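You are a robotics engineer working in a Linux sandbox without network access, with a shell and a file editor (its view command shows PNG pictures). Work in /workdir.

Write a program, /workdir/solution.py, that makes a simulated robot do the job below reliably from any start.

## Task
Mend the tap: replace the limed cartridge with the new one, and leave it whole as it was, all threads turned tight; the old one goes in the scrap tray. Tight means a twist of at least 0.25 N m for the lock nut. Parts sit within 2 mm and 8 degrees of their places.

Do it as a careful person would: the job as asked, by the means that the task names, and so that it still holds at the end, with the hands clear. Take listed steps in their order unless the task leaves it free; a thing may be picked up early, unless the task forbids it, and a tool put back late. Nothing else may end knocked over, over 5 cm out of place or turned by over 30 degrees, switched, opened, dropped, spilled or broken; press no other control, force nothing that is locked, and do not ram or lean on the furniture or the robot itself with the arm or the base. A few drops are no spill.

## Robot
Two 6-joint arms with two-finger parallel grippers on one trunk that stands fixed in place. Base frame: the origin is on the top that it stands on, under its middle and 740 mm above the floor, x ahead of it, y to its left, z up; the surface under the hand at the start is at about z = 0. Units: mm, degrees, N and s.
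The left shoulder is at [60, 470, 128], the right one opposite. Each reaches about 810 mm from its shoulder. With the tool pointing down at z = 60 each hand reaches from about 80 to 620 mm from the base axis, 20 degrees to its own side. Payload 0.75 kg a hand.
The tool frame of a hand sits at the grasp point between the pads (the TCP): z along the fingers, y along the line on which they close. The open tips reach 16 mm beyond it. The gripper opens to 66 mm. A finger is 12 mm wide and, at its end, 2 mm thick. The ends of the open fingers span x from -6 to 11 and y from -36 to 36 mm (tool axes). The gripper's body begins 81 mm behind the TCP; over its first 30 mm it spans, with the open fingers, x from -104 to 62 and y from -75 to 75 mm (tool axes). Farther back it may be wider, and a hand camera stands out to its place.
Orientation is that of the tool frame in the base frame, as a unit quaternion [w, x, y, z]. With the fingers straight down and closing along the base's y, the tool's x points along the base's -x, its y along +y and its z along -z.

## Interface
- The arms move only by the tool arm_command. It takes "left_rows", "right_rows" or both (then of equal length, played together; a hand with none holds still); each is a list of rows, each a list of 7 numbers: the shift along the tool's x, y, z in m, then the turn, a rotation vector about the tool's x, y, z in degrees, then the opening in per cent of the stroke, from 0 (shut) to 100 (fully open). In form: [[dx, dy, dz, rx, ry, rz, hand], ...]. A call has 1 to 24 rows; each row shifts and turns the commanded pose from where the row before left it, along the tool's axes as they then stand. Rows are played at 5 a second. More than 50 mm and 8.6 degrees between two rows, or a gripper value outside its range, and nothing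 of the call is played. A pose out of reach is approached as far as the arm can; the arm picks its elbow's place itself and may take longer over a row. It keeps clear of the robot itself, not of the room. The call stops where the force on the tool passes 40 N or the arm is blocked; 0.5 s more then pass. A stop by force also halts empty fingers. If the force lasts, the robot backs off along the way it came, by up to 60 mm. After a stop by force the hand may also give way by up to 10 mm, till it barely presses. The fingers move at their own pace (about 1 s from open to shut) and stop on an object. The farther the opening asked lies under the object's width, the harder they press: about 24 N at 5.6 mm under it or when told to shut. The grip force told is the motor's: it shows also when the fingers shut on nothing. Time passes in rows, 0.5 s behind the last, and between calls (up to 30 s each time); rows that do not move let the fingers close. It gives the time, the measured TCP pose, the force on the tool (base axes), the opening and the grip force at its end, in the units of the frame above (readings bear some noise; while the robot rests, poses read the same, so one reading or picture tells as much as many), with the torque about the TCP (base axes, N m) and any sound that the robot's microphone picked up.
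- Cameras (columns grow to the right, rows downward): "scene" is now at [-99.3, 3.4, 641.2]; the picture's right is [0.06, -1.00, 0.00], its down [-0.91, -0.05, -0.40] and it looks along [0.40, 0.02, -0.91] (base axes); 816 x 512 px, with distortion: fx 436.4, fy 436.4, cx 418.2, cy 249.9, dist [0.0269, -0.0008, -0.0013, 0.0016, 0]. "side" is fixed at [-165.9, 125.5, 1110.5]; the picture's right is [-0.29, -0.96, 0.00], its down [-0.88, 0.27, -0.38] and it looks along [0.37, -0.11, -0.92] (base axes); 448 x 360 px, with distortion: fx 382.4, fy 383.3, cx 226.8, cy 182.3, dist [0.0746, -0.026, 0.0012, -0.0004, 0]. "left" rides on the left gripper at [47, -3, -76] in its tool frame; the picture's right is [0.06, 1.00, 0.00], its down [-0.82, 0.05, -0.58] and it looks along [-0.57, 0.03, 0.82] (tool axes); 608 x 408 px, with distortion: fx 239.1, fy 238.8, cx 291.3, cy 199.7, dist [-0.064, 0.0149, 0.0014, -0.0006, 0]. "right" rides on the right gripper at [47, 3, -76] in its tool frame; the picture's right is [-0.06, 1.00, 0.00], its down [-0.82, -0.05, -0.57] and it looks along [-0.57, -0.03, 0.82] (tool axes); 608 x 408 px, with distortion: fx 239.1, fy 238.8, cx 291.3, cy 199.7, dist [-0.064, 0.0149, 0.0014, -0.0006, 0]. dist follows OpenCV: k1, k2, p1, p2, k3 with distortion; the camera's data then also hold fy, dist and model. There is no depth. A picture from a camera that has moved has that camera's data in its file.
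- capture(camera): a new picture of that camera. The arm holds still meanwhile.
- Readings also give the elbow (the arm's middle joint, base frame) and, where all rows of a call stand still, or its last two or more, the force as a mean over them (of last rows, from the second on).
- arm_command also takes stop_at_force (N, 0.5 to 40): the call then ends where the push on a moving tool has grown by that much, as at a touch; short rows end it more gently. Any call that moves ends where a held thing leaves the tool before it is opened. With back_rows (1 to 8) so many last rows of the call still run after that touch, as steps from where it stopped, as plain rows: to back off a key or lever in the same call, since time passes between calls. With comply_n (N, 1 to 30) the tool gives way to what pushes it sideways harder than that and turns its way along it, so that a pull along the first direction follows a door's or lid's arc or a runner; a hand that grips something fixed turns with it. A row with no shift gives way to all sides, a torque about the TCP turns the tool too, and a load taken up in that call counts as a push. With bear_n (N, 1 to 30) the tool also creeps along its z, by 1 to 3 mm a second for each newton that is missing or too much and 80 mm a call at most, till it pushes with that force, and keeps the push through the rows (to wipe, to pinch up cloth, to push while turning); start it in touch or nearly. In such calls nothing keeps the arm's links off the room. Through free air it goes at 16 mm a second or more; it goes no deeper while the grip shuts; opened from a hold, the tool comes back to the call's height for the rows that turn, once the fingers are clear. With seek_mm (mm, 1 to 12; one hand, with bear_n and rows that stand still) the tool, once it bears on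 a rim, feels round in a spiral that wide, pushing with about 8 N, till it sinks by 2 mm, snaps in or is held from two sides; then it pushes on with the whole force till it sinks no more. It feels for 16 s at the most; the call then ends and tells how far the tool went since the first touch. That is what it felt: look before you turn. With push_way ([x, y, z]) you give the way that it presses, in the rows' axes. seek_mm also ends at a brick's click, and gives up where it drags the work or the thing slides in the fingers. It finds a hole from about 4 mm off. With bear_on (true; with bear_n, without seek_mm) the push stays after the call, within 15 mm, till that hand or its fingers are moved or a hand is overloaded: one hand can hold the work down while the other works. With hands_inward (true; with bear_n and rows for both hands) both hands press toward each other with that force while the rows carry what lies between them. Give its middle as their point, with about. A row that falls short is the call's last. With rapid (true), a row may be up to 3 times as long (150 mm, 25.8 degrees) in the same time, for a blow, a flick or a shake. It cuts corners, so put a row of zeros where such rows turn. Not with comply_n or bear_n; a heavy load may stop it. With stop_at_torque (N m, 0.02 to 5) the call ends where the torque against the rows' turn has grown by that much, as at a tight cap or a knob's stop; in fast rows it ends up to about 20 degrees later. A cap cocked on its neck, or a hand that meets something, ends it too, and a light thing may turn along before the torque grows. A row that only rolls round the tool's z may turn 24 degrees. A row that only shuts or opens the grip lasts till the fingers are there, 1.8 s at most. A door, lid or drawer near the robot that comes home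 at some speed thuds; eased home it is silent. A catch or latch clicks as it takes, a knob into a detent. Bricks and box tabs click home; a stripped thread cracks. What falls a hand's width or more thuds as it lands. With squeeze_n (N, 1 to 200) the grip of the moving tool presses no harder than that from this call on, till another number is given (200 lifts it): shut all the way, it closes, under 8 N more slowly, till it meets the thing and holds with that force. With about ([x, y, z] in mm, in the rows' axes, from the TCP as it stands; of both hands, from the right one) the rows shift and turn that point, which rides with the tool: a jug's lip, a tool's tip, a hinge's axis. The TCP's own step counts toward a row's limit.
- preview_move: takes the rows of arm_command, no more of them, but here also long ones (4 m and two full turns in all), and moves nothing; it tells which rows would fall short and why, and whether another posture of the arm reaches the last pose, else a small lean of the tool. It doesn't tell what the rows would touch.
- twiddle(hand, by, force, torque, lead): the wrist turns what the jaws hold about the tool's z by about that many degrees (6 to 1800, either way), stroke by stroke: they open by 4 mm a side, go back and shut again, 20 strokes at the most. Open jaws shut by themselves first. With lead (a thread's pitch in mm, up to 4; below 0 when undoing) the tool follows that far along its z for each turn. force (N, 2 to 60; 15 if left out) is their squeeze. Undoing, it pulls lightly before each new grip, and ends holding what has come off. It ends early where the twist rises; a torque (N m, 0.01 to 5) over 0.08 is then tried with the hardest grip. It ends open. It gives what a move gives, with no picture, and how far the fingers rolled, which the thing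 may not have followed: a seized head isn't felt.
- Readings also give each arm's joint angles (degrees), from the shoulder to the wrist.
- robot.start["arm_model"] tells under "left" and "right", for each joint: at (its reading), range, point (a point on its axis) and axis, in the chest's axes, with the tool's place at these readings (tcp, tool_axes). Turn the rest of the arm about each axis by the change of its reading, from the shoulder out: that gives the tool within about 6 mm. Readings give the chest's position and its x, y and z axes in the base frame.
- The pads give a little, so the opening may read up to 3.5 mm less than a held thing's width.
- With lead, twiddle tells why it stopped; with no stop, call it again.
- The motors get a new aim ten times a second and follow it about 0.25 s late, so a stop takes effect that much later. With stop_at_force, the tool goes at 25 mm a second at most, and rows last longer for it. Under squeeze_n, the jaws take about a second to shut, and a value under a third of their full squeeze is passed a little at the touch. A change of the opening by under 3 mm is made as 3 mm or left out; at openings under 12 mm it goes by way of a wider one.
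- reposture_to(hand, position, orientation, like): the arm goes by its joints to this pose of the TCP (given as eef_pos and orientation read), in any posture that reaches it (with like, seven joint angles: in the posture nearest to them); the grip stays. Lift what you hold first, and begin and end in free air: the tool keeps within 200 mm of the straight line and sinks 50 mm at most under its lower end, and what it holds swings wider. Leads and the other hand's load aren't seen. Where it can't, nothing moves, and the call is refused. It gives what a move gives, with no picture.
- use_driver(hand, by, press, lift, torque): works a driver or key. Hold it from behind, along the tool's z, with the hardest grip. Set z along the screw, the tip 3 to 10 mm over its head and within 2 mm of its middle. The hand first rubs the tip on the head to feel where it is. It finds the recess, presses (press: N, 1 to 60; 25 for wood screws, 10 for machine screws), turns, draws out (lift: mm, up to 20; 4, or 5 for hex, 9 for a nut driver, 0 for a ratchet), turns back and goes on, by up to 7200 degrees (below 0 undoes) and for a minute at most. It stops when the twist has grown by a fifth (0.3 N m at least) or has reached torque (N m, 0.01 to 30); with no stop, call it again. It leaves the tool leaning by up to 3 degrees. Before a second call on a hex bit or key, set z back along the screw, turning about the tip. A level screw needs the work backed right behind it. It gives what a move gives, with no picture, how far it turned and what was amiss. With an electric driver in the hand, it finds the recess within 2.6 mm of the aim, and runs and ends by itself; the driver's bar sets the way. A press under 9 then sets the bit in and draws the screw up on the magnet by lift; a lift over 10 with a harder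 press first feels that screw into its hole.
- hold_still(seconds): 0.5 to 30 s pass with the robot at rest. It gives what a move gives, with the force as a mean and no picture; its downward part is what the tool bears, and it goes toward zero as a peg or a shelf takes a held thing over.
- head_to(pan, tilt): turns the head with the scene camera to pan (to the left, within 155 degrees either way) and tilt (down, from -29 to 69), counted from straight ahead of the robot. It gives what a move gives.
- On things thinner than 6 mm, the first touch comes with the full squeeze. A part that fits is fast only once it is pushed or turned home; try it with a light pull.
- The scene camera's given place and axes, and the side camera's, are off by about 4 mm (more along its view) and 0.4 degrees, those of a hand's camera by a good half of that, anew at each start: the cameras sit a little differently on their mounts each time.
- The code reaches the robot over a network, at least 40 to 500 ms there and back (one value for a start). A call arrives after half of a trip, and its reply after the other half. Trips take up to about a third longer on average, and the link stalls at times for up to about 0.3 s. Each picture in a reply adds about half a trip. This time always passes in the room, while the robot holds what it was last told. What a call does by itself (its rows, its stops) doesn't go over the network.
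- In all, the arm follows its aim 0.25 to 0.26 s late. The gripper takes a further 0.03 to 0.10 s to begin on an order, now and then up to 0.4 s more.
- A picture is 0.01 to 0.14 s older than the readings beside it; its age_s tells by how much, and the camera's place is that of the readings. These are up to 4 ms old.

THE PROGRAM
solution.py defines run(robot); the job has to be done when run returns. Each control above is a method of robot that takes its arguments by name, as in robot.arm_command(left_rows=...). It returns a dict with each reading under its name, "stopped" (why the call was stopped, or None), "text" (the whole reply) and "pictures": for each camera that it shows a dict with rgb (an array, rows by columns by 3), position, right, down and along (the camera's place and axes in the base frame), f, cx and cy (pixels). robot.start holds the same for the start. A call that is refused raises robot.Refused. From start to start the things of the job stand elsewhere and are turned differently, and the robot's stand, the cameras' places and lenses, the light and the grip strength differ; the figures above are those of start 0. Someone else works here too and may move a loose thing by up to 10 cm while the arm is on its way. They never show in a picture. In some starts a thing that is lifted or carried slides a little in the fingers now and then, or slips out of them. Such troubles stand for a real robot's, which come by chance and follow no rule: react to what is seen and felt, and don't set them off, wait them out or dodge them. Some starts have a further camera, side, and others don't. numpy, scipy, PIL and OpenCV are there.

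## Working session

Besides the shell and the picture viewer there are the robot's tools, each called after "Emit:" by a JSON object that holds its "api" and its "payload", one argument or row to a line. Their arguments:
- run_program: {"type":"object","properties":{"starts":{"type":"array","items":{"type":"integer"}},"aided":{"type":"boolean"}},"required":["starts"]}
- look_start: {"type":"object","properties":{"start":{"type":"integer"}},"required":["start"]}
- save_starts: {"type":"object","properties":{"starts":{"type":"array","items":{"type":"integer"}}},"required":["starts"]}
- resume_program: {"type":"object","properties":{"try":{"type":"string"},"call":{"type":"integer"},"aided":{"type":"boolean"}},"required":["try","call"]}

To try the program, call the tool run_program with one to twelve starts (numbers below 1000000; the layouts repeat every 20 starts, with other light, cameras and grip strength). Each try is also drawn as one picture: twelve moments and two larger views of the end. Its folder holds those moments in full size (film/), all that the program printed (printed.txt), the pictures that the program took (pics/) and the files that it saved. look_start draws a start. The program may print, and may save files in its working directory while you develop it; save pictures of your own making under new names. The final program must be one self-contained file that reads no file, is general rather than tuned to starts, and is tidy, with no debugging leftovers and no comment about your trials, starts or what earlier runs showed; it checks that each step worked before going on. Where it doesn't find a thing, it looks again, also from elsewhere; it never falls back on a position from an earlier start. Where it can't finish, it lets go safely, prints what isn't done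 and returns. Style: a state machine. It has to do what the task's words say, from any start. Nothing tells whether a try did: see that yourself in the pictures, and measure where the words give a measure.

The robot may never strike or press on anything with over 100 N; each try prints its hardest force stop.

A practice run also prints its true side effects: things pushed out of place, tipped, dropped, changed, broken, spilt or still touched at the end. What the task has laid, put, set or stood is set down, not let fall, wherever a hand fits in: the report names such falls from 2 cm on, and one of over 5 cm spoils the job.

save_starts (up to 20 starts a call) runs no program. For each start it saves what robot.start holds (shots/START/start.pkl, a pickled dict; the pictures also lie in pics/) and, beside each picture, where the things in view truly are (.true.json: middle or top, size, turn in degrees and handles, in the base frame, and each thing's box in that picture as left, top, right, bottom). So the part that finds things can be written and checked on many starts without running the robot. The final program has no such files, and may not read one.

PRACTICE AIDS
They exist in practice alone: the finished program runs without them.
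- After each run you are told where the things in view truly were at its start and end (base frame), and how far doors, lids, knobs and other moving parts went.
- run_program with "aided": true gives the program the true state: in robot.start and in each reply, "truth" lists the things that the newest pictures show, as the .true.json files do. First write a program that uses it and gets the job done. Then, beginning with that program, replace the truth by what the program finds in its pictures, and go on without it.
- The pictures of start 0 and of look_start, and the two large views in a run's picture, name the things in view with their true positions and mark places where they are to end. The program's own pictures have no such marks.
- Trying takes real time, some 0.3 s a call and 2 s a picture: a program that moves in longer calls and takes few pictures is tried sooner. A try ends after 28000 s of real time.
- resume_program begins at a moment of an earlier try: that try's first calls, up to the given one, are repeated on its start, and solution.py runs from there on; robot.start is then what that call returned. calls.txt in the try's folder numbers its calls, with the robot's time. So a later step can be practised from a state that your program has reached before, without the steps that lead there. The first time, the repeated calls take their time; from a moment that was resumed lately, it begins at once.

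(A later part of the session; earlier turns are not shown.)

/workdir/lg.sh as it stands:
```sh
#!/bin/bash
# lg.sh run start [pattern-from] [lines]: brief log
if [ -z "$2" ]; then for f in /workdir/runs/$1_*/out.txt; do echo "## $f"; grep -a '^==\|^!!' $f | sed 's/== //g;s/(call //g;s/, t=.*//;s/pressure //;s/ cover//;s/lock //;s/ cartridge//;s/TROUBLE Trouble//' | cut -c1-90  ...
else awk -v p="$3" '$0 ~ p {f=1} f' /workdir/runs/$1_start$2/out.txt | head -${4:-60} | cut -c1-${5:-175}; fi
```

```bash
cd /workdir && ./lg.sh 074 | grep -A1 718; ./lg.sh 074 718 '== scrap' 170 160 | sed 's/  */ /g;s/{.*//'
```

```text
## /workdir/runs/074_start718/out.txt
look_round lever 0;survey lever 0;pull lever 26;park lever 34;pull dome 48;park dome 57;!! TROUBLE Slip the dome slipped;after_slip dome 61;search_table dome 64;unscrew nut 72;pull nut 121;park nut 129;pull ring 140;park ring 153;pull limed 165;scrap limed 174;fetch limed 185;!!  the fingers missed the limed;recover limed 204;search_table limed 206;fetch limed 221;scrap limed 239;fetch limed 253;!!  the fingers missed the limed;recover limed 272;search_table limed 274;fetch limed 288;scrap limed 305;!!  neither hand reaches the tray;recover limed 316;search_table limed 317;fetch limed 376;scrap limed 393;!!  neither hand reaches the tray;recover limed 403;search_table limed 404;fetch limed 463;scrap limed 481;!!  neither hand reaches the tray;recover limed 493;search_table limed 494;fetch limed 553;scrap limed 572;!!  neither hand reaches the tray;recover limed 584;search_table limed 585;fetch limed 644;scrap limed 663;!!  neither hand reaches the tray;recover limed 675;search_table limed 676;fetch limed 735;scrap limed 753;!!  neither hand reaches the tray;recover limed 765;search_table limed 766;fetch limed 825;scrap limed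 842;!!  neither hand reaches the tray;recover limed 855;search_table limed 856;fetch limed 915;scrap limed 932;!!  neither hand reaches the tray;recover limed 945;search_table limed 946;fetch limed 1005;scrap limed 1023;!!  neither hand reaches the tray;recover limed 1036;search_table limed 1037;fetch limed 1102;scrap limed 1119;!!  neither hand reaches the tray;give_up limed 1132;
== scrap limed cartridge (call 174, t=305)
 [176] LOOK limed cartridge=[ -0.3 -2. 158. ]/-90.0/t0
 sight_dots limed cartridge: [3.5 0.2 62.4][-0.1 0.] y-179.3
 [177] l10 [-112.2 -227. 182.3][0.2 0.5] y-179.3 F=[-2 8 -4] Mz=-0.09 w=22.4 
 [178] l10 sforce=12 [-110. -227. 72.3][0.2 0.1] y-179.1 F=[-1 -1 2] Mz=0.06 w=22.4 
 [179] l2 [-110.7 -226.3 68.7][-0.3 0.3] y-179.2 F=[-1 1 1] Mz=0.08 w=22.4 
 [180] l2 [-110.5 -226.9 67.1][-0.2 0.2] y-179.2 F=[0 0 1] Mz=-0.07 w=22.4 
 [181] l2 [-110.5 -227. 66.3][-0.2 0.1] y-179.2 F=[ 1 -3 8] Mz=-0.04 w=22.4 
 [182] l2 [-110.1 -226.9 66.2][-0.5 -0.] y-178.9 F=[ 0 -4 10] Mz=0.0 w=22.4 
 [183] l1 opening=40.6 [-110.3 -227. 66.3][-0.5 -0.] y-178.9 F=[0 4 0] Mz=0.0 w=40.5 
 [184] l12 [-110.7 -227.3 177.8][-0.8 -0.] y-178.8 F=[-2 5 -3] Mz=0.0 w=40.5 
 [185] l18 [21.5 250.2 287.2][-1. -1.4] y-45.1 F=[-4 0 -4] Mz=-0.01 w=40.5 
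== fetch limed cartridge (call 185, t=10)
 [186] r1 opening=66 [11.6 -691.9 324.2][-0.9 0.3] y0.2 F=[0 0 0] Mz=-0.01 w=66.0 
 [187] r24 [-91.6 -365.3 217.6][0.3 -1.6] y127.2 F=[-2 -5 -3] Mz=-0.07 w=66.0 
 [188] r11 [-132.3 -229.1 172.9][0.6 -1.7] y-179.7 F=[ 0 -8 -3] Mz=-0.08 w=66.0 
 [190] LOOK limed cartridge=[-109.3 -228. 40. ]/-89.0/t0
 sight_cartridge limed cartridge: [-119.1 -230.4 2.8][3.6 0.1] y0.0 
 [191] r2 [-132.3 -228.8 180.4][0.6 -1.7] y-179.6 F=[-1 -8 -3] Mz=-0.07 w=66.0 
 [192] r2 [-113. -229.5 178.7][-0.2 -0.5] y179.7 F=[2 8 2] Mz=-0.05 w=66.0 
 [193] r4 sforce=12 [-118.6 -231.2 122.8][0.1 0.2] y-179.9 F=[1 2 2] Mz=0.05 w=66.0 
 [195] LOOK limed cartridge=[-109.3 -228. 40. ]/-89.0/t0
 sight_cartridge limed cartridge: [-121.1 -229.5 -2.2][6.3 -0.2] y0.4 
 [196] r1 opening=40.6 [-118.3 -231.5 121.2][0.3 0.] y-179.9 F=[ 1 -2 1] Mz=0.08 w=41.1 
 [197] r2 sforce=12 [-111.6 -231. 95.6][-6.2 0.] y-179.4 F=[0 0 2] Mz=-0.06 w=41.1 
 [199] LOOK limed cartridge=[-109.3 -228. 40. ]/-89.0/t0
 sight_cartridge limed cartridge: [-116.4 -228.3 -7.1][-0.3 0.4] y0.3 
 [200] r5 sforce=12 [-119.2 -226.5 65.1][-0.4 0.1] y-179.7 F=[0 0 3] Mz=0.06 w=41.1 
 [201] r2 [-118.2 -227.7 62.6][0. -0.3] y-179.7 F=[1 1 2] Mz=0.06 w=41.1 
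 [202] r2 [-118.3 -228.2 60.3][0. -0.4] y-179.7 F=[0 0 2] Mz=-0.01 w=41.1 
 [203] r2 [-118.1 -227.6 57.9][0. -0.3] y-179.7 F=[1 1 2] Mz=0.01 w=41.1 
 [204] r1 opening=0 [-117.3 -227.4 57.2][0.3 -0.3] y-179.6 F=[1 2 0] Mz=0.04 w=33.7 
!! TROUBLE Trouble the fingers missed the limed cartridge
== recover limed cartridge (call 204, t=362)
 [205] r1 opening=47.7 [-117.5 -228. 57.2][0.3 -0.4] y-179.6 F=[0 0 0] Mz=0.05 w=47.6 
 [206] r13 [-118.2 -229.4 176.5][0. -0.9] y-179.7 F=[ 0 1 -3] Mz=-0.01 w=47.6 
== search_table limed cartridge (call 206, t=367)
 [207] r1 opening=66 [-118.1 -229.4 177.3][0. -0.9] y-179.6 F=[ 0 0 -3] Mz=-0.07 w=66.0 
 [208] r5 [-28.8 -310.4 183.3][-0.3 0.3] y179.9 F=[3 7 2] Mz=-0.08 w=66.0 
 [210] LOOK limed cartridge=[-108.3 -226. 40. ]/-80.0/t0
 find_tray [-16.3 -312.1 0.][0. 0.] y54.0
 something_in False 
 [211] r24 [11.9 -639.5 274.4][-0.3 1.3] y64.5 F=[ 0 1 -2] Mz=0.03 w=66.0 
 [212] r5 [21.7 -693.1 285.4][-0.5 1.4] y45.3 F=[-3 0 -4] Mz=0.06 w=66.0 
 [213] l1 opening=66 [23.3 251.7 289.1][-0.7 -1.4] y-44.5 F=[0 1 0] Mz=-0.08 w=65.6 
 [214] l18 [-70.8 -225.8 172.5][0.3 1.2] y-179.0 F=[-2 9 -2] Mz=0.06 w=65.6 
 [216] LOOK limed cartridge=[-108.3 -226. 40. ]/-80.0/t0
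 sight_cartridge limed cartridge: [-109.1 -223.8 -0.][0.5 -0.5] y8.8 
 sight_fallen limed cartridge: None 
 identify tipped 0/0 [-108.5 -224.3 -0.][0. 0.] y8.8
 [217] l1 opening=66 [-70.8 -226.2 172.8][0.3 1.1] y-179.0 F=[-2 6 -2] Mz=0.04 w=65.6 
 [218] l2 [-70.5 -227.4 179.6][0.1 1.5] y-179.1 F=[-2 8 -1] Mz=0.07 w=65.6 
 [219] l14 [-115.6 -249.2 180.6][0.3 0.1] y-109.9 F=[ 0 6 -2] Mz=-0.05 w=65.6 
 [221] LOOK limed cartridge=[-108.3 -226. 40. ]/-80.0/t0
 sight_cartridge limed cartridge: [-107.4 -223.7 2.1][-0.2 -1.1] y10.4 
 sight_fallen limed cartridge: None 
 identify tipped 0/0 [-107.6 -224.9 2.1][0. 0.] y10.4
== fetch limed cartridge (call 221, t=394)
 [222] l1 opening=66 [-115.8 -249.6 180.7][0.3 0.] y-109.9 F=[ 0 4 -1] Mz=-0.04 w=65.6 
 [223] l11 [-132.9 -229.2 179.1][-0.3 0.6] y-169.5 F=[ 1 -5 0] Mz=0.02 w=65.6 
 [225] LOOK limed cartridge=[-108.3 -226. 40. ]/-80.0/t0
 sight_cartridge limed cartridge: [-107.3 -224. 0.2][-1. -0.7] y3.6 
 [226] l3 [-109. -224.2 181.][0.1 -0.2] y-176.2 F=[ 2 -5 1] Mz=0.07 w=65.6 
 [227] l5 sforce=12 [-110.9 -226.1 123.4][0.1 -0.4] y-176.9 F=[ 1 -1 2] Mz=0.03 w=65.6 
 [229] LOOK limed cartridge=[-108.3 -226. 40. ]/-80.0/t0
 sight_cartridge limed cartridge: [-107.2 -225.3 2.1][-0.4 0.6] y9.9 
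 [230] l1 opening=40.6 [-111.7 -225. 120.2][-0.1 0.2] y-176.9 F=[-1 4 0] Mz=0.04 w=40.5 
 [231] l2 sforce=12 [-109.8 -225.3 100.9][0. -0.1] y-170.6 F=[-1 -1 2] Mz=-0.05 w=40.5 
 [233] LOOK limed cartridge=[-108.3 -226. 40. ]/-80.0/t0
 sight_cartridge limed cartridge: [-107.9 -224.7 2.5][0.5 -0.3] y9.5 
 [234] l4 sforce=12 [-108.5 -225.4 74.][0. -0.1] y-170.4 F=[0 0 3] Mz=-0.01 w=40.5 
 [235] l2 [-108.5 -224.8 71.4][-0.1 -0.] y-170.3 F=[0 0 2] Mz=-0.05 w=40.5 
 [236] l2 [-108.3 -225.5 68.7][-0.1 -0.] y-170.3 F=[0 0 1] Mz=-0.03 w=40.5 
 [237] l2 [-108.4 -225.3 67.8][-0.1 -0.] y-170.3 F=[-1 -1 2] Mz=0.0 w=40.5 
 [238] l1 opening=0 [-108.4 -225.5 67.7][-0. -0.1] y-170.2 F=[ 0 -1 2] Mz=-0.06 w=22.4 
 [239] l12 [-108.3 -224.5 175.4][-0.2 0.3] y-170.1 F=[-1 5 -3] Mz=-0.01 w=22.4 
== scrap limed cartridge (call 239, t=424)
 [241] LOOK limed cartridge=[-108.3 -227. 148. ]/-80.0/t1
 sight_dots limed cartridge: [1. 0.3 64.7][-0. 0.] y-179.5
 [242] l3 [-121.7 -227. 183.7][0.1 -0.1] y-179.2 F=[ 1 -4 -1] Mz=0.07 w=22.4 
 [243] l10 sforce=12 [-119.9 -226.4 78.2][0. -0.2] y-179.5 F=[ 0 -1 2] Mz=0.02 w=22.4 
 [244] l2 [-120.1 -225.8 76.3][0. -0.2] y-179.5 F=[ 0 -1 2] Mz=-0.03 w=22.4 
 [245] l2 [-119.8 -226.3 73.5][0.1 -0.2] y-179.5 F=[-1 -1 1] Mz=-0.03 w=22.4 
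 [246] l2 [-119.9 -225.7 70.8][0.1 -0.3] y-179.5 F=[-1 -1 2] Mz=0.02 w=22.4 
 [247] l2 [-119.7 -226.2 68.1][0. -0.2] y-179.4 F=[0 1 2] Mz=-0.01 w=22.4 
 [248] l2 [-119.7 -226.2 67.6][0.1 -0.2] y-179.5 F=[ 1 -3 8] Mz=-0.03 w=22.4 
 [249] l2 [-119.7 -226. 67.5][0.1 -0.5] y-179.5 F=[0 1 6] Mz=-0.06 w=22.4 
 [250] l2 [-119.7 -226. 67.5][0.1 -0.5] y-179.5 F=[ 1 1 10] Mz=-0.08 w=22.4 
 [251] l1 opening=40.6 [-119.7 -226.1 67.6][0.1 -0.5] y-179.4 F=[0 2 1] Mz=0.04 w=40.5 
 [252] l12 [-119. -225.3 178.6][0.1 -0.3] y-179.3 F=[ 1 -1 -3] Mz=-0.05 w=40.5 
 [253] l19 [22. 248.7 284.8][-0.8 -1.6] y-45.1 F=[-4 0 -3] Mz=-0.04 w=40.5 
== fetch limed cartridge (call 253, t=378)
 [254] r1 opening=66 [23.4 -693.9 287.2][-0.3 1.5] y44.9 F=[0 0 0] Mz=0.03 w=66.0 
 [255] r18 [-115. -228. 176.2][0.7 -1.4] y179.8 F=[-1 -9 -2] Mz=-0.08 w=66.0 
 [257] LOOK limed cartridge=[-119.3 -228. 40. ]/-89.0/t0
 sight_cartridge limed cartridge: [-142.9 -235.5 -18.1][9.7 7.8] y10.8 
 [258] r4 [-120.9 -220.2 178.2][-9.7 -8.1] y-169.4 F=[-3 -9 -3] Mz=-0.09 w=66.0 
 [259] r6 sforce=12 [-125.2 -218.8 96.1][-10. -7.9] y-169.2 F=[1 1 2] Mz=-0.01 w=66.0 
 [261] LOOK limed cartridge=[-119.3 -228. 40. ]/-89.0/t0
 sight_cartridge limed cartridge: [-127.8 -228.4 -4.6][0.9 -1.2] y1.1 
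 [262] r1 opening=40.6 [-126.1 -219.1 95.1][-9.8 -8.2] y-169.1 F=[ 0 -3 0] Mz=0.02 w=41.1 
 [263] r3 sforce=12 [-128.9 -229.5 92.1][-0.4 -0.4] y-178.7 F=[3 8 0] Mz=0.06 w=41.1 
 [265] LOOK limed cartridge=[-119.3 -228. 40. ]/-89.0/t0
 sight_cartridge limed cartridge: [-126.5 -229.1 -6.6][1. 0.9] y2.0 
 [266] r4 sforce=12 [-126.5 -228.4 69.7][0.1 0.3] y-178.5 F=[0 1 2] Mz=-0.08 w=41.1 
 [267] r2 [-126.3 -228. 67.1][0.1 0.3] y-178.5 F=[-1 2 2] Mz=-0.04 w=41.1 
 [268] r2 [-126.5 -228.5 64.2][0.1 0.2] y-178.5 F=[0 2 2] Mz=-0.06 w=41.1 
 [269] r2 [-126.2 -228.3 61.1][0.1 0.2] y-178.5 F=[0 1 2] Mz=-0.03 w=41.1 
 [270] r2 [-126.1 -228.2 59.1][0.1 0.2] y-178.5 F=[0 1 1] Mz=-0.03 w=41.1 
 [271] r2 [-126.5 -229.4 57.][0.1 0.1] y-178.5 F=[1 2 2] Mz=-0.06 w=41.1 
 [272] r1 opening=0 [-126.2 -228.8 56.7][0.2 0.3] y-178.3 F=[1 1 2] Mz=-0.05 w=33.7 
!! TROUBLE Trouble the fingers missed the limed cartridge
== recover limed cartridge (call 272, t=481)
 [273] r1 opening=47.7 [-126.2 -228.8 56.5][0.2 0.3] y-178.1 F=[ 1 0 -1] Mz=0.02 w=47.6 
 [274] r13 [-126.2 -229.9 176.5][0.2 -0.4] y-178.0 F=[ 0 0 -3] Mz=-0.03 w=47.6 
== search_table limed cartridge (call 274, t=486)
 [275] r1 opening=66 [-125.8 -228.6 179.5][0.3 0.] y-178.0 F=[1 3 0] Mz=-0.06 w=66.0 
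 [276] r5 [-40. -312.9 184.4][-0.1 0.4] y-178.0 F=[3 7 1] Mz=-0.05 w=66.0 
 [278] LOOK limed cartridge=[-119.3 -226. 40. ]/-89.0/t0
 find_tray [-16.3 -312.1 0.][0. 0.] y54.0
 something_in False 
 [279] r24 [10.3 -638.9 269.5][-0.4 1.4] y64.9 F=[ 0 0 -3] Mz=0.07 w=66.0 
 [280] r5 [20.7 -694.1 283.1][-0.8 1.5] y45.3 F=[-4 1 -5] Mz=0.07 w=66.0 
 [281] l1 opening=66 [23.6 249.4 286.4][-0.6 -1.8] y-44.7 F=[0 0 1] Mz=-0.1 w=65.6 
 [282] l18 [-81.2 -222.8 174.5][0.4 1.6] y-177.5 F=[-2 7 -3] Mz=0.08 w=65.6 
 [284] LOOK limed cartridge=[-119.3 -226. 40. ]/-89.0/t0
 sight_cartridge limed cartridge: [-119.4 -224.1 0.3][0.2 0.3] y1.8 
 sight_fallen limed cartridge: None 
 identify tipped 0/0 [-119.2 -223.7 0.3][0. 0.] y1.8
 [285] l1 opening=66 [-81.3 -223.2 174.7][0.3 1.6] y-177.5 F=[-3 7 -2] Mz=0.06 w=65.6 
 [286] l14 [-124.7 -249.7 180.8][0.2 0.2] y-108.2 F=[-1 9 -3] Mz=-0.05 w=65.6 
 [288] LOOK limed cartridge=[-119.3 -226. 40. ]/-89.0/t0
 sight_cartridge limed cartridge: [-118.2 -223.1 1.9][-0.7 -1.3] y1.9 
 sight_fallen limed cartridge: None 
 identify tipped 0/0 [-119. -224.6 1.9][0. 0.] y1.9
== fetch limed cartridge (call 288, t=514)
 [289] l1 opening=66 [-125.1 -250.2 180.9][0.2 0.1] y-108.2 F=[ 0 8 -2] Mz=-0.06 w=65.6 
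 [290] l13 [-117.9 -225.3 177.6][-0.1 0.2] y-177.8 F=[ 1 -7 0] Mz=0.11 w=65.6 
 [292] LOOK limed cartridge=[-119.3 -226. 40. ]/-89.0/t0
 sight_cartridge limed cartridge: [-118.1 -223.7 1.6][-0.2 -0.1] y2.4 
 [293] l2 [-118.6 -223.4 180.4][-0.1 0.4] y-177.9 F=[ 2 -7 1] Mz=-0.11 w=65.6 
 [294] l5 sforce=12 [-121.5 -224.4 125.3][0.2 -0.6] y-177.6 F=[0 0 2] Mz=-0.04 w=65.6 
 [296] LOOK limed cartridge=[-119.3 -226. 40. ]/-89.0/t0
 sight_cartridge limed cartridge: [-118.5 -224.4 2.5][-0.1 0.1] y0.9 
 [297] l1 opening=40.6 [-122.1 -223.6 122.2][0. -0.1] y-177.6 F=[0 3 0] Mz=-0.06 w=40.5 
 [298] l2 sforce=12 [-120.2 -226.4 102.6][0. -0.2] y-178.8 F=[0 0 2] Mz=0.09 w=40.5 
 [300] LOOK limed cartridge=[-119.3 -226. 40. ]/-89.0/t0
 sight_cartridge limed cartridge: [-118.7 -224.6 3.1][0.3 -0.] y0.6 
 [301] l4 sforce=12 [-119.3 -224.7 74.5][-0. 0.] y-179.6 F=[ 0 -1 2] Mz=0.06 w=40.5 
 [302] l2 [-119.7 -223.5 71.1][-0. 0.1] y-179.6 F=[ 1 -1 2] Mz=0.07 w=40.5 
 [303] l2 [-119.2 -225.1 68.7][0.1 -0.2] y-179.6 F=[0 1 2] Mz=0.05 w=40.5 
 [304] l1 opening=0 [-119. -225.4 68.7][0.1 -0.4] y-179.6 F=[ 1 -6 2] Mz=-0.01 w=22.8 
 [305] l12 [-119.3 -223.2 176.1][-0.1 0.5] y-179.5 F=[ 0 0 -4] Mz=0.03 w=22.8 
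== scrap limed cartridge (call 305, t=543)
 [307] LOOK limed cartridge=[-120.3 -225. 148. ]/-89.0/t2
 sight_dots limed cartridge: [-0.2 0.4 66.][0.1 0.] y179.2
 [308] l2 [-107.7 -226. 186.3][0.4 -0.6] y179.6 F=[-3 7 -2] Mz=0.06 w=22.8 
 [309] l10 sforce=12 [-107.6 -226.1 75.6][0.2 0.1] y179.0 F=[ 0 -1 2] Mz=-0.02 w=22.8 
 [310] l2 [-107.4 -225.8 73.3][0.2 0.1] y179.1 F=[ 0 -1 1] Mz=-0.03 w=22.8 
 [311] l2 [-107.4 -226.3 71.1][0.1 0.1] y179.1 F=[-1 -1 1] Mz=-0.03 w=22.8 
 [312] l2 [-108. -225.8 68.6][-0.2 0.2] y179.2 F=[0 1 5] Mz=0.07 w=22.8 
 [313] l2 [-108. -225.8 68.6][-0.2 0.2] y179.2 F=[-1 0 7] Mz=0.07 w=22.8 
 [314] l1 opening=40.6 [-108.1 -225.5 68.7][-0.2 0.3] y179.2 F=[0 3 0] Mz=0.02 w=40.8 
 [315] l12 [-108.5 -225.7 178.6][-0.5 0.4] y179.3 F=[-2 6 -3] Mz=-0.05 w=40.8 
 [316] l18 [20.1 251.2 284.8][-0.9 -1.4] y-44.9 F=[-4 0 -4] Mz=-0.03 w=40.8 
!! TROUBLE Trouble neither hand reaches the tray
== recover limed cartridge (call 316, t=498)
 [317] r1 opening=80 [22.2 -694.9 285.1][-0.5 1.6] y44.9 F=[0 0 0] Mz=0.0 w=66.0 
== search_table limed cartridge (call 317, t=566)
 [318] r1 opening=66 [22.2 -694.9 285.1][-0.5 1.6] y44.9 F=[0 0 1] Mz=0.02 w=66.0 
```

```bash
cd /workdir && cat src/c_hand.py
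```

```text
# ---------------------------------------------------------------- one arm

STROKE = 66.0
TIPS = 16.0          # how far the fingers reach beyond the TCP
PADS = np.array([1.5, 0.0, 10.0])   # the middle between the pads, in the tool frame
TRAVEL = 182.0       # TCP height at which the hand and its load clear the tap
TRUNK_ROOM = 175.0   # the hand keeps this far from the trunk's axis on its way
ROLL_LIMIT = 160.0
FRICTION_PLAY = np.array([0.32, 0.50, 0.40, 0.06, 0.06, 0.28])   # command lead that a joint needs to move
JOINT_GIVE = np.array([0.72, 0.72, 0.72, 1.4, 1.4, 4.0])         # degrees of lead for each N m that friction shows
PUSH_SHARE = np.array([0.26, 0.26, 0.26, 1.0, 1.0, 1.0])         # a push on the tool takes this share of that lead
CAMERA_MOUNT = {"left": nudge([47.0, -2.7, -75.65, -28.1, -26.48, 83.59]),
                "right": nudge([47.0, 2.75, -75.1, -26.93, -28.55, 90.2])}
MOUNT_PLAY = np.array([1.2, 1.2, 2.5, 0.25, 0.25, 0.25])


class Trouble(Exception):
    """A step that did not work."""


class Slip(Trouble):
    """A part got away from the fingers."""


def hand_points(opening):
    """Points round the two tapering fingers, the camera, the gripper's body and the wrist (tool frame)."""
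    fingers = [[x, side * y, TIPS - up] for side in (-1, 1) for up in range(0, 98, 12)
               for x in (-5 - 0.13 * up, 10 + 0.32 * up) for y in (opening / 2, opening / 2 + 3 + 0.42 * up)]
    body = [[x, y, z] for x in np.linspace(-104, 72, 8) for y in np.linspace(-75, 75, 7) for z in (-81, -111)]
    camera = [[x, y, -62.0] for x in (40, 72) for y in (-22, 22)]
    wrist = [circle(55, z, 8) for z in range(-110, -261, -30)]
    return np.vstack([fingers, body, camera, *wrist])


class Hand:
    """An arm that is told true poses: it makes up for joint offsets and friction."""

    def __init__(self, robot, side):
        self.robot, self.side = robot, side
        self.arm = Kinematics(robot.start["arm_model"][side], np.array(robot.start["chest position"]))
        self.offsets = np.zeros(6)
        self.mount = CAMERA_MOUNT[side]
        self.fingers = None   # a picture of the open fingers, and their edges in it
        self.doubt = 12.0     # how far the height of what its camera sees may be off
        self.load = None      # the part that it holds,
        self.clasp = 0.0      # and the opening that it took it with
        self.read(robot.start)
        self.lead = np.zeros(6)
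        self.opening = min(STROKE, self.width + 0.5)

    def read(self, reply):
        def value(name):
            return np.array(reply[f"{self.side}_{name}"], float)

        self.reply = reply
        w, x, y, z = value("orientation")
        told = frame(value("eef_pos"), Rotation.from_quat([x, y, z, w]).as_matrix())
        angles = value("joint angles")[self.arm.used]
        jacobian, left = self.arm.linear(angles, told)
        weight = np.array([8.0, 8, 8, 20, 20, 20])
        self.q = angles + np.linalg.lstsq(np.vstack([jacobian * weight[:, None], 25 * np.eye(6)]),
                                          np.r_[left * weight, np.zeros(6)], rcond=None)[0]
        self.force, self.moment = value("force"), value("moment")
        self.width = float(value("gripper_width"))

    @property
    def pose(self):
        return self.arm.pose(self.q + self.offsets)

    @property
    def position(self):
        return self.pose[:3, 3]

    @property
    def cruise(self):
        """The height at which the hand and its load clear the tap."""
        return TRAVEL if self.load is None else max(TRAVEL, 114 + self.load.held[2, 3])

    def correct_height(self, by):
        """Take the hand to be that much higher than was thought."""
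        self.offsets = self.arm.solve(shifted(self.pose, by * UP), self.q + self.offsets) - self.q

    def felt_lead(self):
        """How far each joint's command lies ahead of the joint, from the motors' torque."""
        _, points, axes = self.arm.chain(self.q)
        torque = (axes * (np.cross((points[4] - points) / 1000, self.force) + self.moment)).sum(1)
        lead = JOINT_GIVE * np.abs(torque)
        return -np.sign(torque) * np.maximum(np.minimum(lead, FRICTION_PLAY), PUSH_SHARE * lead)

    def reckon(self, lead):
        """Trust a reckoned lead, within the friction's play, unless the torque shows a push."""
        felt = self.felt_lead()
        pushed = np.abs(felt) > FRICTION_PLAY + 0.6 * PUSH_SHARE
        self.lead = np.where(pushed, felt, np.clip(lead, -FRICTION_PLAY, FRICTION_PLAY))

    def look(self):
        """A picture from the hand's camera, taken when the arm has come to rest."""
        command = self.q + self.lead
        self.read(self.robot.hold_still(seconds=1.0))
        self.lead = command - self.q
        view = View(self.robot.capture(camera=self.side)["pictures"][self.side], self.pose @ self.mount)
        view.q = self.q
        view.hide_fingers(self.mount, self.width)
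        return view

    def mount_errors(self, change, scale=0.5):
        """How badly a change of the camera's mount fits the fingers' edges and the mount's play."""
        view, edges = self.fingers
        errors = edge_errors(view, CAMERA_MOUNT[self.side] @ nudge(change), edges)
        return np.r_[tempered(errors, scale), 0.4 * change / MOUNT_PLAY]

    def find_mount(self):
        """Find out how the camera sits on the hand, from where it sees the open fingers."""
        self.grip(STROKE)
        view, change = self.look(), np.zeros(6)
        for reach in (14, 6, 2.5):
            self.fingers = view, finger_edges(view, CAMERA_MOUNT[self.side] @ nudge(change), STROKE, reach)
            change = least_squares(self.mount_errors, change, args=(reach / 4,)).x
        self.mount = CAMERA_MOUNT[self.side] @ nudge(change)

    def joints_for(self, goal):
        """Joint readings for a true pose, with the wrist's roll in its range; None if out of reach."""
        q = self.q + self.offsets
        swing = wrap(heading(goal[:3, 3] - self.arm.shoulder) - heading(self.position - self.arm.shoulder))
        turn = wrap(yaw_of(goal) - yaw_of(self.pose))
        q[0] += swing * np.sign(self.arm.axes[0, 2])
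        q[5] = wrap(q[5] + (turn - swing) * np.sign(self.arm.axes[5, 2]))
        q = self.arm.solve(goal, q)
        return None if q is None or q[2] < 14 else q - self.offsets

    def reaches(self, goal):
        """Whether the hand gets to the goal, and can come down to it, without leaning and with roll to spare."""
        joints = [self.joints_for(shifted(goal, z * UP)) for z in (0, 45)]
        return all(q is not None and abs(q[5]) < ROLL_LIMIT for q in joints)

    def joints_leaning(self, goal):
        """Joint readings for the goal, with the tool leaning outwards by as little as it takes to get there."""
        axis = np.cross(unit(heading(goal[:3, 3] - self.arm.shoulder)), UP)
        for lean in range(0, 31, 2):
            q = self.joints_for(frame(goal[:3, 3], rot(lean * axis) @ goal[:3, :3]))
            if q is not None:
                return q
        return None

    def path(self, goals, step):
        """Joint readings along straight lines through the goals, or in a bow round the trunk."""
        q, pose, path = self.q, self.pose, []
        for goal in goals:
            end = self.joints_leaning(goal)
            if end is None:
                raise Trouble("a place is out of reach")
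            shift = goal[:3, 3] - pose[:3, 3]
            count = max(1, math.ceil(norm(shift) / step), math.ceil(np.abs(end - q).max() / 6.0))
            room = min(TRUNK_ROOM, norm(pose[:2, 3]), norm(goal[:2, 3]))
            for i in range(1, count + 1):
                between, place = q + (end - q) * i / count, pose[:3, 3] + shift * i / count
                place[:2] *= max(1.0, room / norm(place[:2]))
                axes = self.arm.pose(between + self.offsets)[:3, :3]
                straight = self.arm.solve(frame(place, axes), between + self.offsets)
                path.append(between if straight is None else straight - self.offsets)
            q, pose = end, goal
        return path

    def send(self, rows, opening=None, **options):
        """Play rows, and then move the fingers if an opening is given. Returns why it stopped, if it did."""
        rows = [[*map(float, row), float(100 * self.opening / STROKE)] for row in rows]
        if opening is not None:
            self.opening = float(min(STROKE, opening))
            rows += [[0.0] * 6 + [100 * self.opening / STROKE]] * 2
        self.read(self.robot.arm_command(**{f"{self.side}_rows": rows}, **options))
        self.lead = np.zeros(6) if "bear_n" in options else self.felt_lead()
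        stopped = self.reply["stopped"]
        if self.load is not None and (self.width < 0.85 * self.clasp or "left the tool" in str(stopped)):
            raise Slip(f"the {self.load.name} slipped")
        return stopped or next((name for name in self.reply if "out of reach" in name), None)

    def play(self, commands, **options):
        """Play joint commands as rows."""
        aim, rows, reached = self.q + self.lead, [], []
        for command in commands:
            for parts in itertools.count(1):
                stations = [aim + (command - aim) * i / parts for i in range(parts + 1)]
                steps = [inv(self.arm.pose(a)) @ self.arm.pose(b) for a, b in zip(stations, stations[1:])]
                if all(norm(s[:3, 3]) < 49 and norm(rotvec(s[:3, :3])) < 8.5 for s in steps):
                    break
            rows += [[*(s[:3, 3] / 1000), *rotvec(s[:3, :3])] for s in steps]
            reached += stations[1:]
            aim = command
        for first in range(0, len(rows), 24):
            stopped = self.send(rows[first:first + 24], **options)
            if stopped:
                return stopped
        self.lead = aim - self.q
        return None

    def move(self, *goals, step=30.0, **options):
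        """Go through the goals, each joint's command leading it by its friction. Returns why it stopped."""
        start, mark, way = self.q, self.q.copy(), np.zeros(6)
        lead, commands = np.clip(self.lead, -FRICTION_PLAY, FRICTION_PLAY), []
        for q in self.path(goals, step):
            moves = np.abs(q - mark) > 0.04
            way[moves], mark[moves] = np.sign(q - mark)[moves], q[moves]
            commands.append(q + np.where(way == 0, lead, way * FRICTION_PLAY))
        stopped = self.play(commands, **options)
        if not stopped:
            followed = (self.q - start) * way > 0.03
            self.reckon(self.lead + 0.6 * followed * (way * FRICTION_PLAY - self.lead))
        return stopped

    def feel(self, goal, force=12.0, step=8.0):
        """Go slowly to the goal, more firmly after a stop, which friction may cause. Returns whether it got there."""
        way = np.sign(goal[2, 3] - self.position[2])
        for more in (0, 3, 7, 12):
            before = self.position
            stopped = self.move(goal, step=step, stop_at_force=force + more)
            if not stopped or (more > 3 and norm(self.position - before) < 2):
                break
        return way * (goal[2, 3] - self.position[2]) < (4 if stopped else 9)

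    def aimed(self, q, point, aim):
        """The command for the joints q, with the wrist, which has little friction, steering a point over the aim."""
        pose, points, axes = self.arm.chain(q + self.offsets)
        tip = apply(pose, point)
        sway = np.radians(np.cross(axes[3:5], tip - points[3:5]))[:, :2].T
        command = q + self.lead
        command[3:5] = q[3:5] + np.linalg.solve(sway, (aim - tip)[:2])
        return command

    def lower(self, aim, point=(0, 0, 0)):
        """Let a point of the tool sink to the aim in small steps. Returns whether it got there without resting."""
        behind, free = 0.0, np.clip(abs(self.force[2]), 2.0, 8.0)
        for step in range(30):
            tip = apply(self.pose, point)
            drop = np.clip(tip[2] - aim[2], 0, 2.5)
            if drop < 0.7 and (step > 1 or norm((tip - aim)[:2]) < 0.6):
                return True
            q = self.arm.solve(shifted(self.pose, -drop * UP), self.q + self.offsets)
            if q is None or self.play([self.aimed(q - self.offsets, point, aim)] * 2):
                break
            sunk = tip[2] - apply(self.pose, point)[2]
            behind = max(0.0, behind + drop - sunk)
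            if behind > 13 or (behind > 2.5 and sunk < 0.6 and self.force[2] > free + 5):
                break
        return False

    def grope(self, aim, point, radius, twist):
        """Rub a point of the tool lightly round the aim in a spiral, and roll the wrist there and back."""
        commands = []
        for i in range(1, 24):
            q = self.q + [0, 0, 0, 0, 0, twist * math.sin(2 * math.pi * i / 23)]
            commands.append(self.aimed(q, point, aim + radius * min(i / 16, (23 - i) / 7) * unit(52 * i)))
        self.play(commands, bear_n=1.8)
        self.lead = np.zeros(6)

    def rise(self, z=None):
        """Go straight up to that height, or else to the one for travelling."""
        goal = at_height(self.pose, z or self.cruise)
        if goal[2, 3] - self.position[2] > 8 and self.move(shifted(self.pose, 6 * UP), goal, step=10):
            raise Trouble("the hand is held down")

    def travel(self, goal):
        """Rise, and go across to the goal, or to above it if it is too low to travel to."""
        self.rise()
        goal = at_height(goal, max(goal[2, 3], self.cruise))
        if self.move(goal, goal) and norm(self.position - goal[:3, 3]) > 12:
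            raise Trouble("the hand was stopped on its way")

    def bear(self, force, depth, **options):
        """Creep down, by about that depth at the most, till the tool presses with that force."""
        self.send([[0.0] * 6] * min(24, 2 + math.ceil(depth / 3)), bear_n=force, **options)

    def roll(self, by, rate, **options):
        """Turn the wrist, clockwise as seen from above. Returns why it stopped, if it did."""
        count = math.ceil(abs(by) / rate)
        for first in range(0, count, 24):
            stopped = self.send([[0, 0, 0, 0, 0, by / count]] * min(24, count - first), **options)
            if stopped:
                return stopped
        return None

    def grip(self, opening):
        """Move the fingers. Before they take or let go, the command's lead is taken back, lest the arm creep on."""
        command = self.q if 0 in (opening, self.opening) else self.q + self.lead
        self.play([command], opening=opening)
        self.reckon(command - self.q)
```

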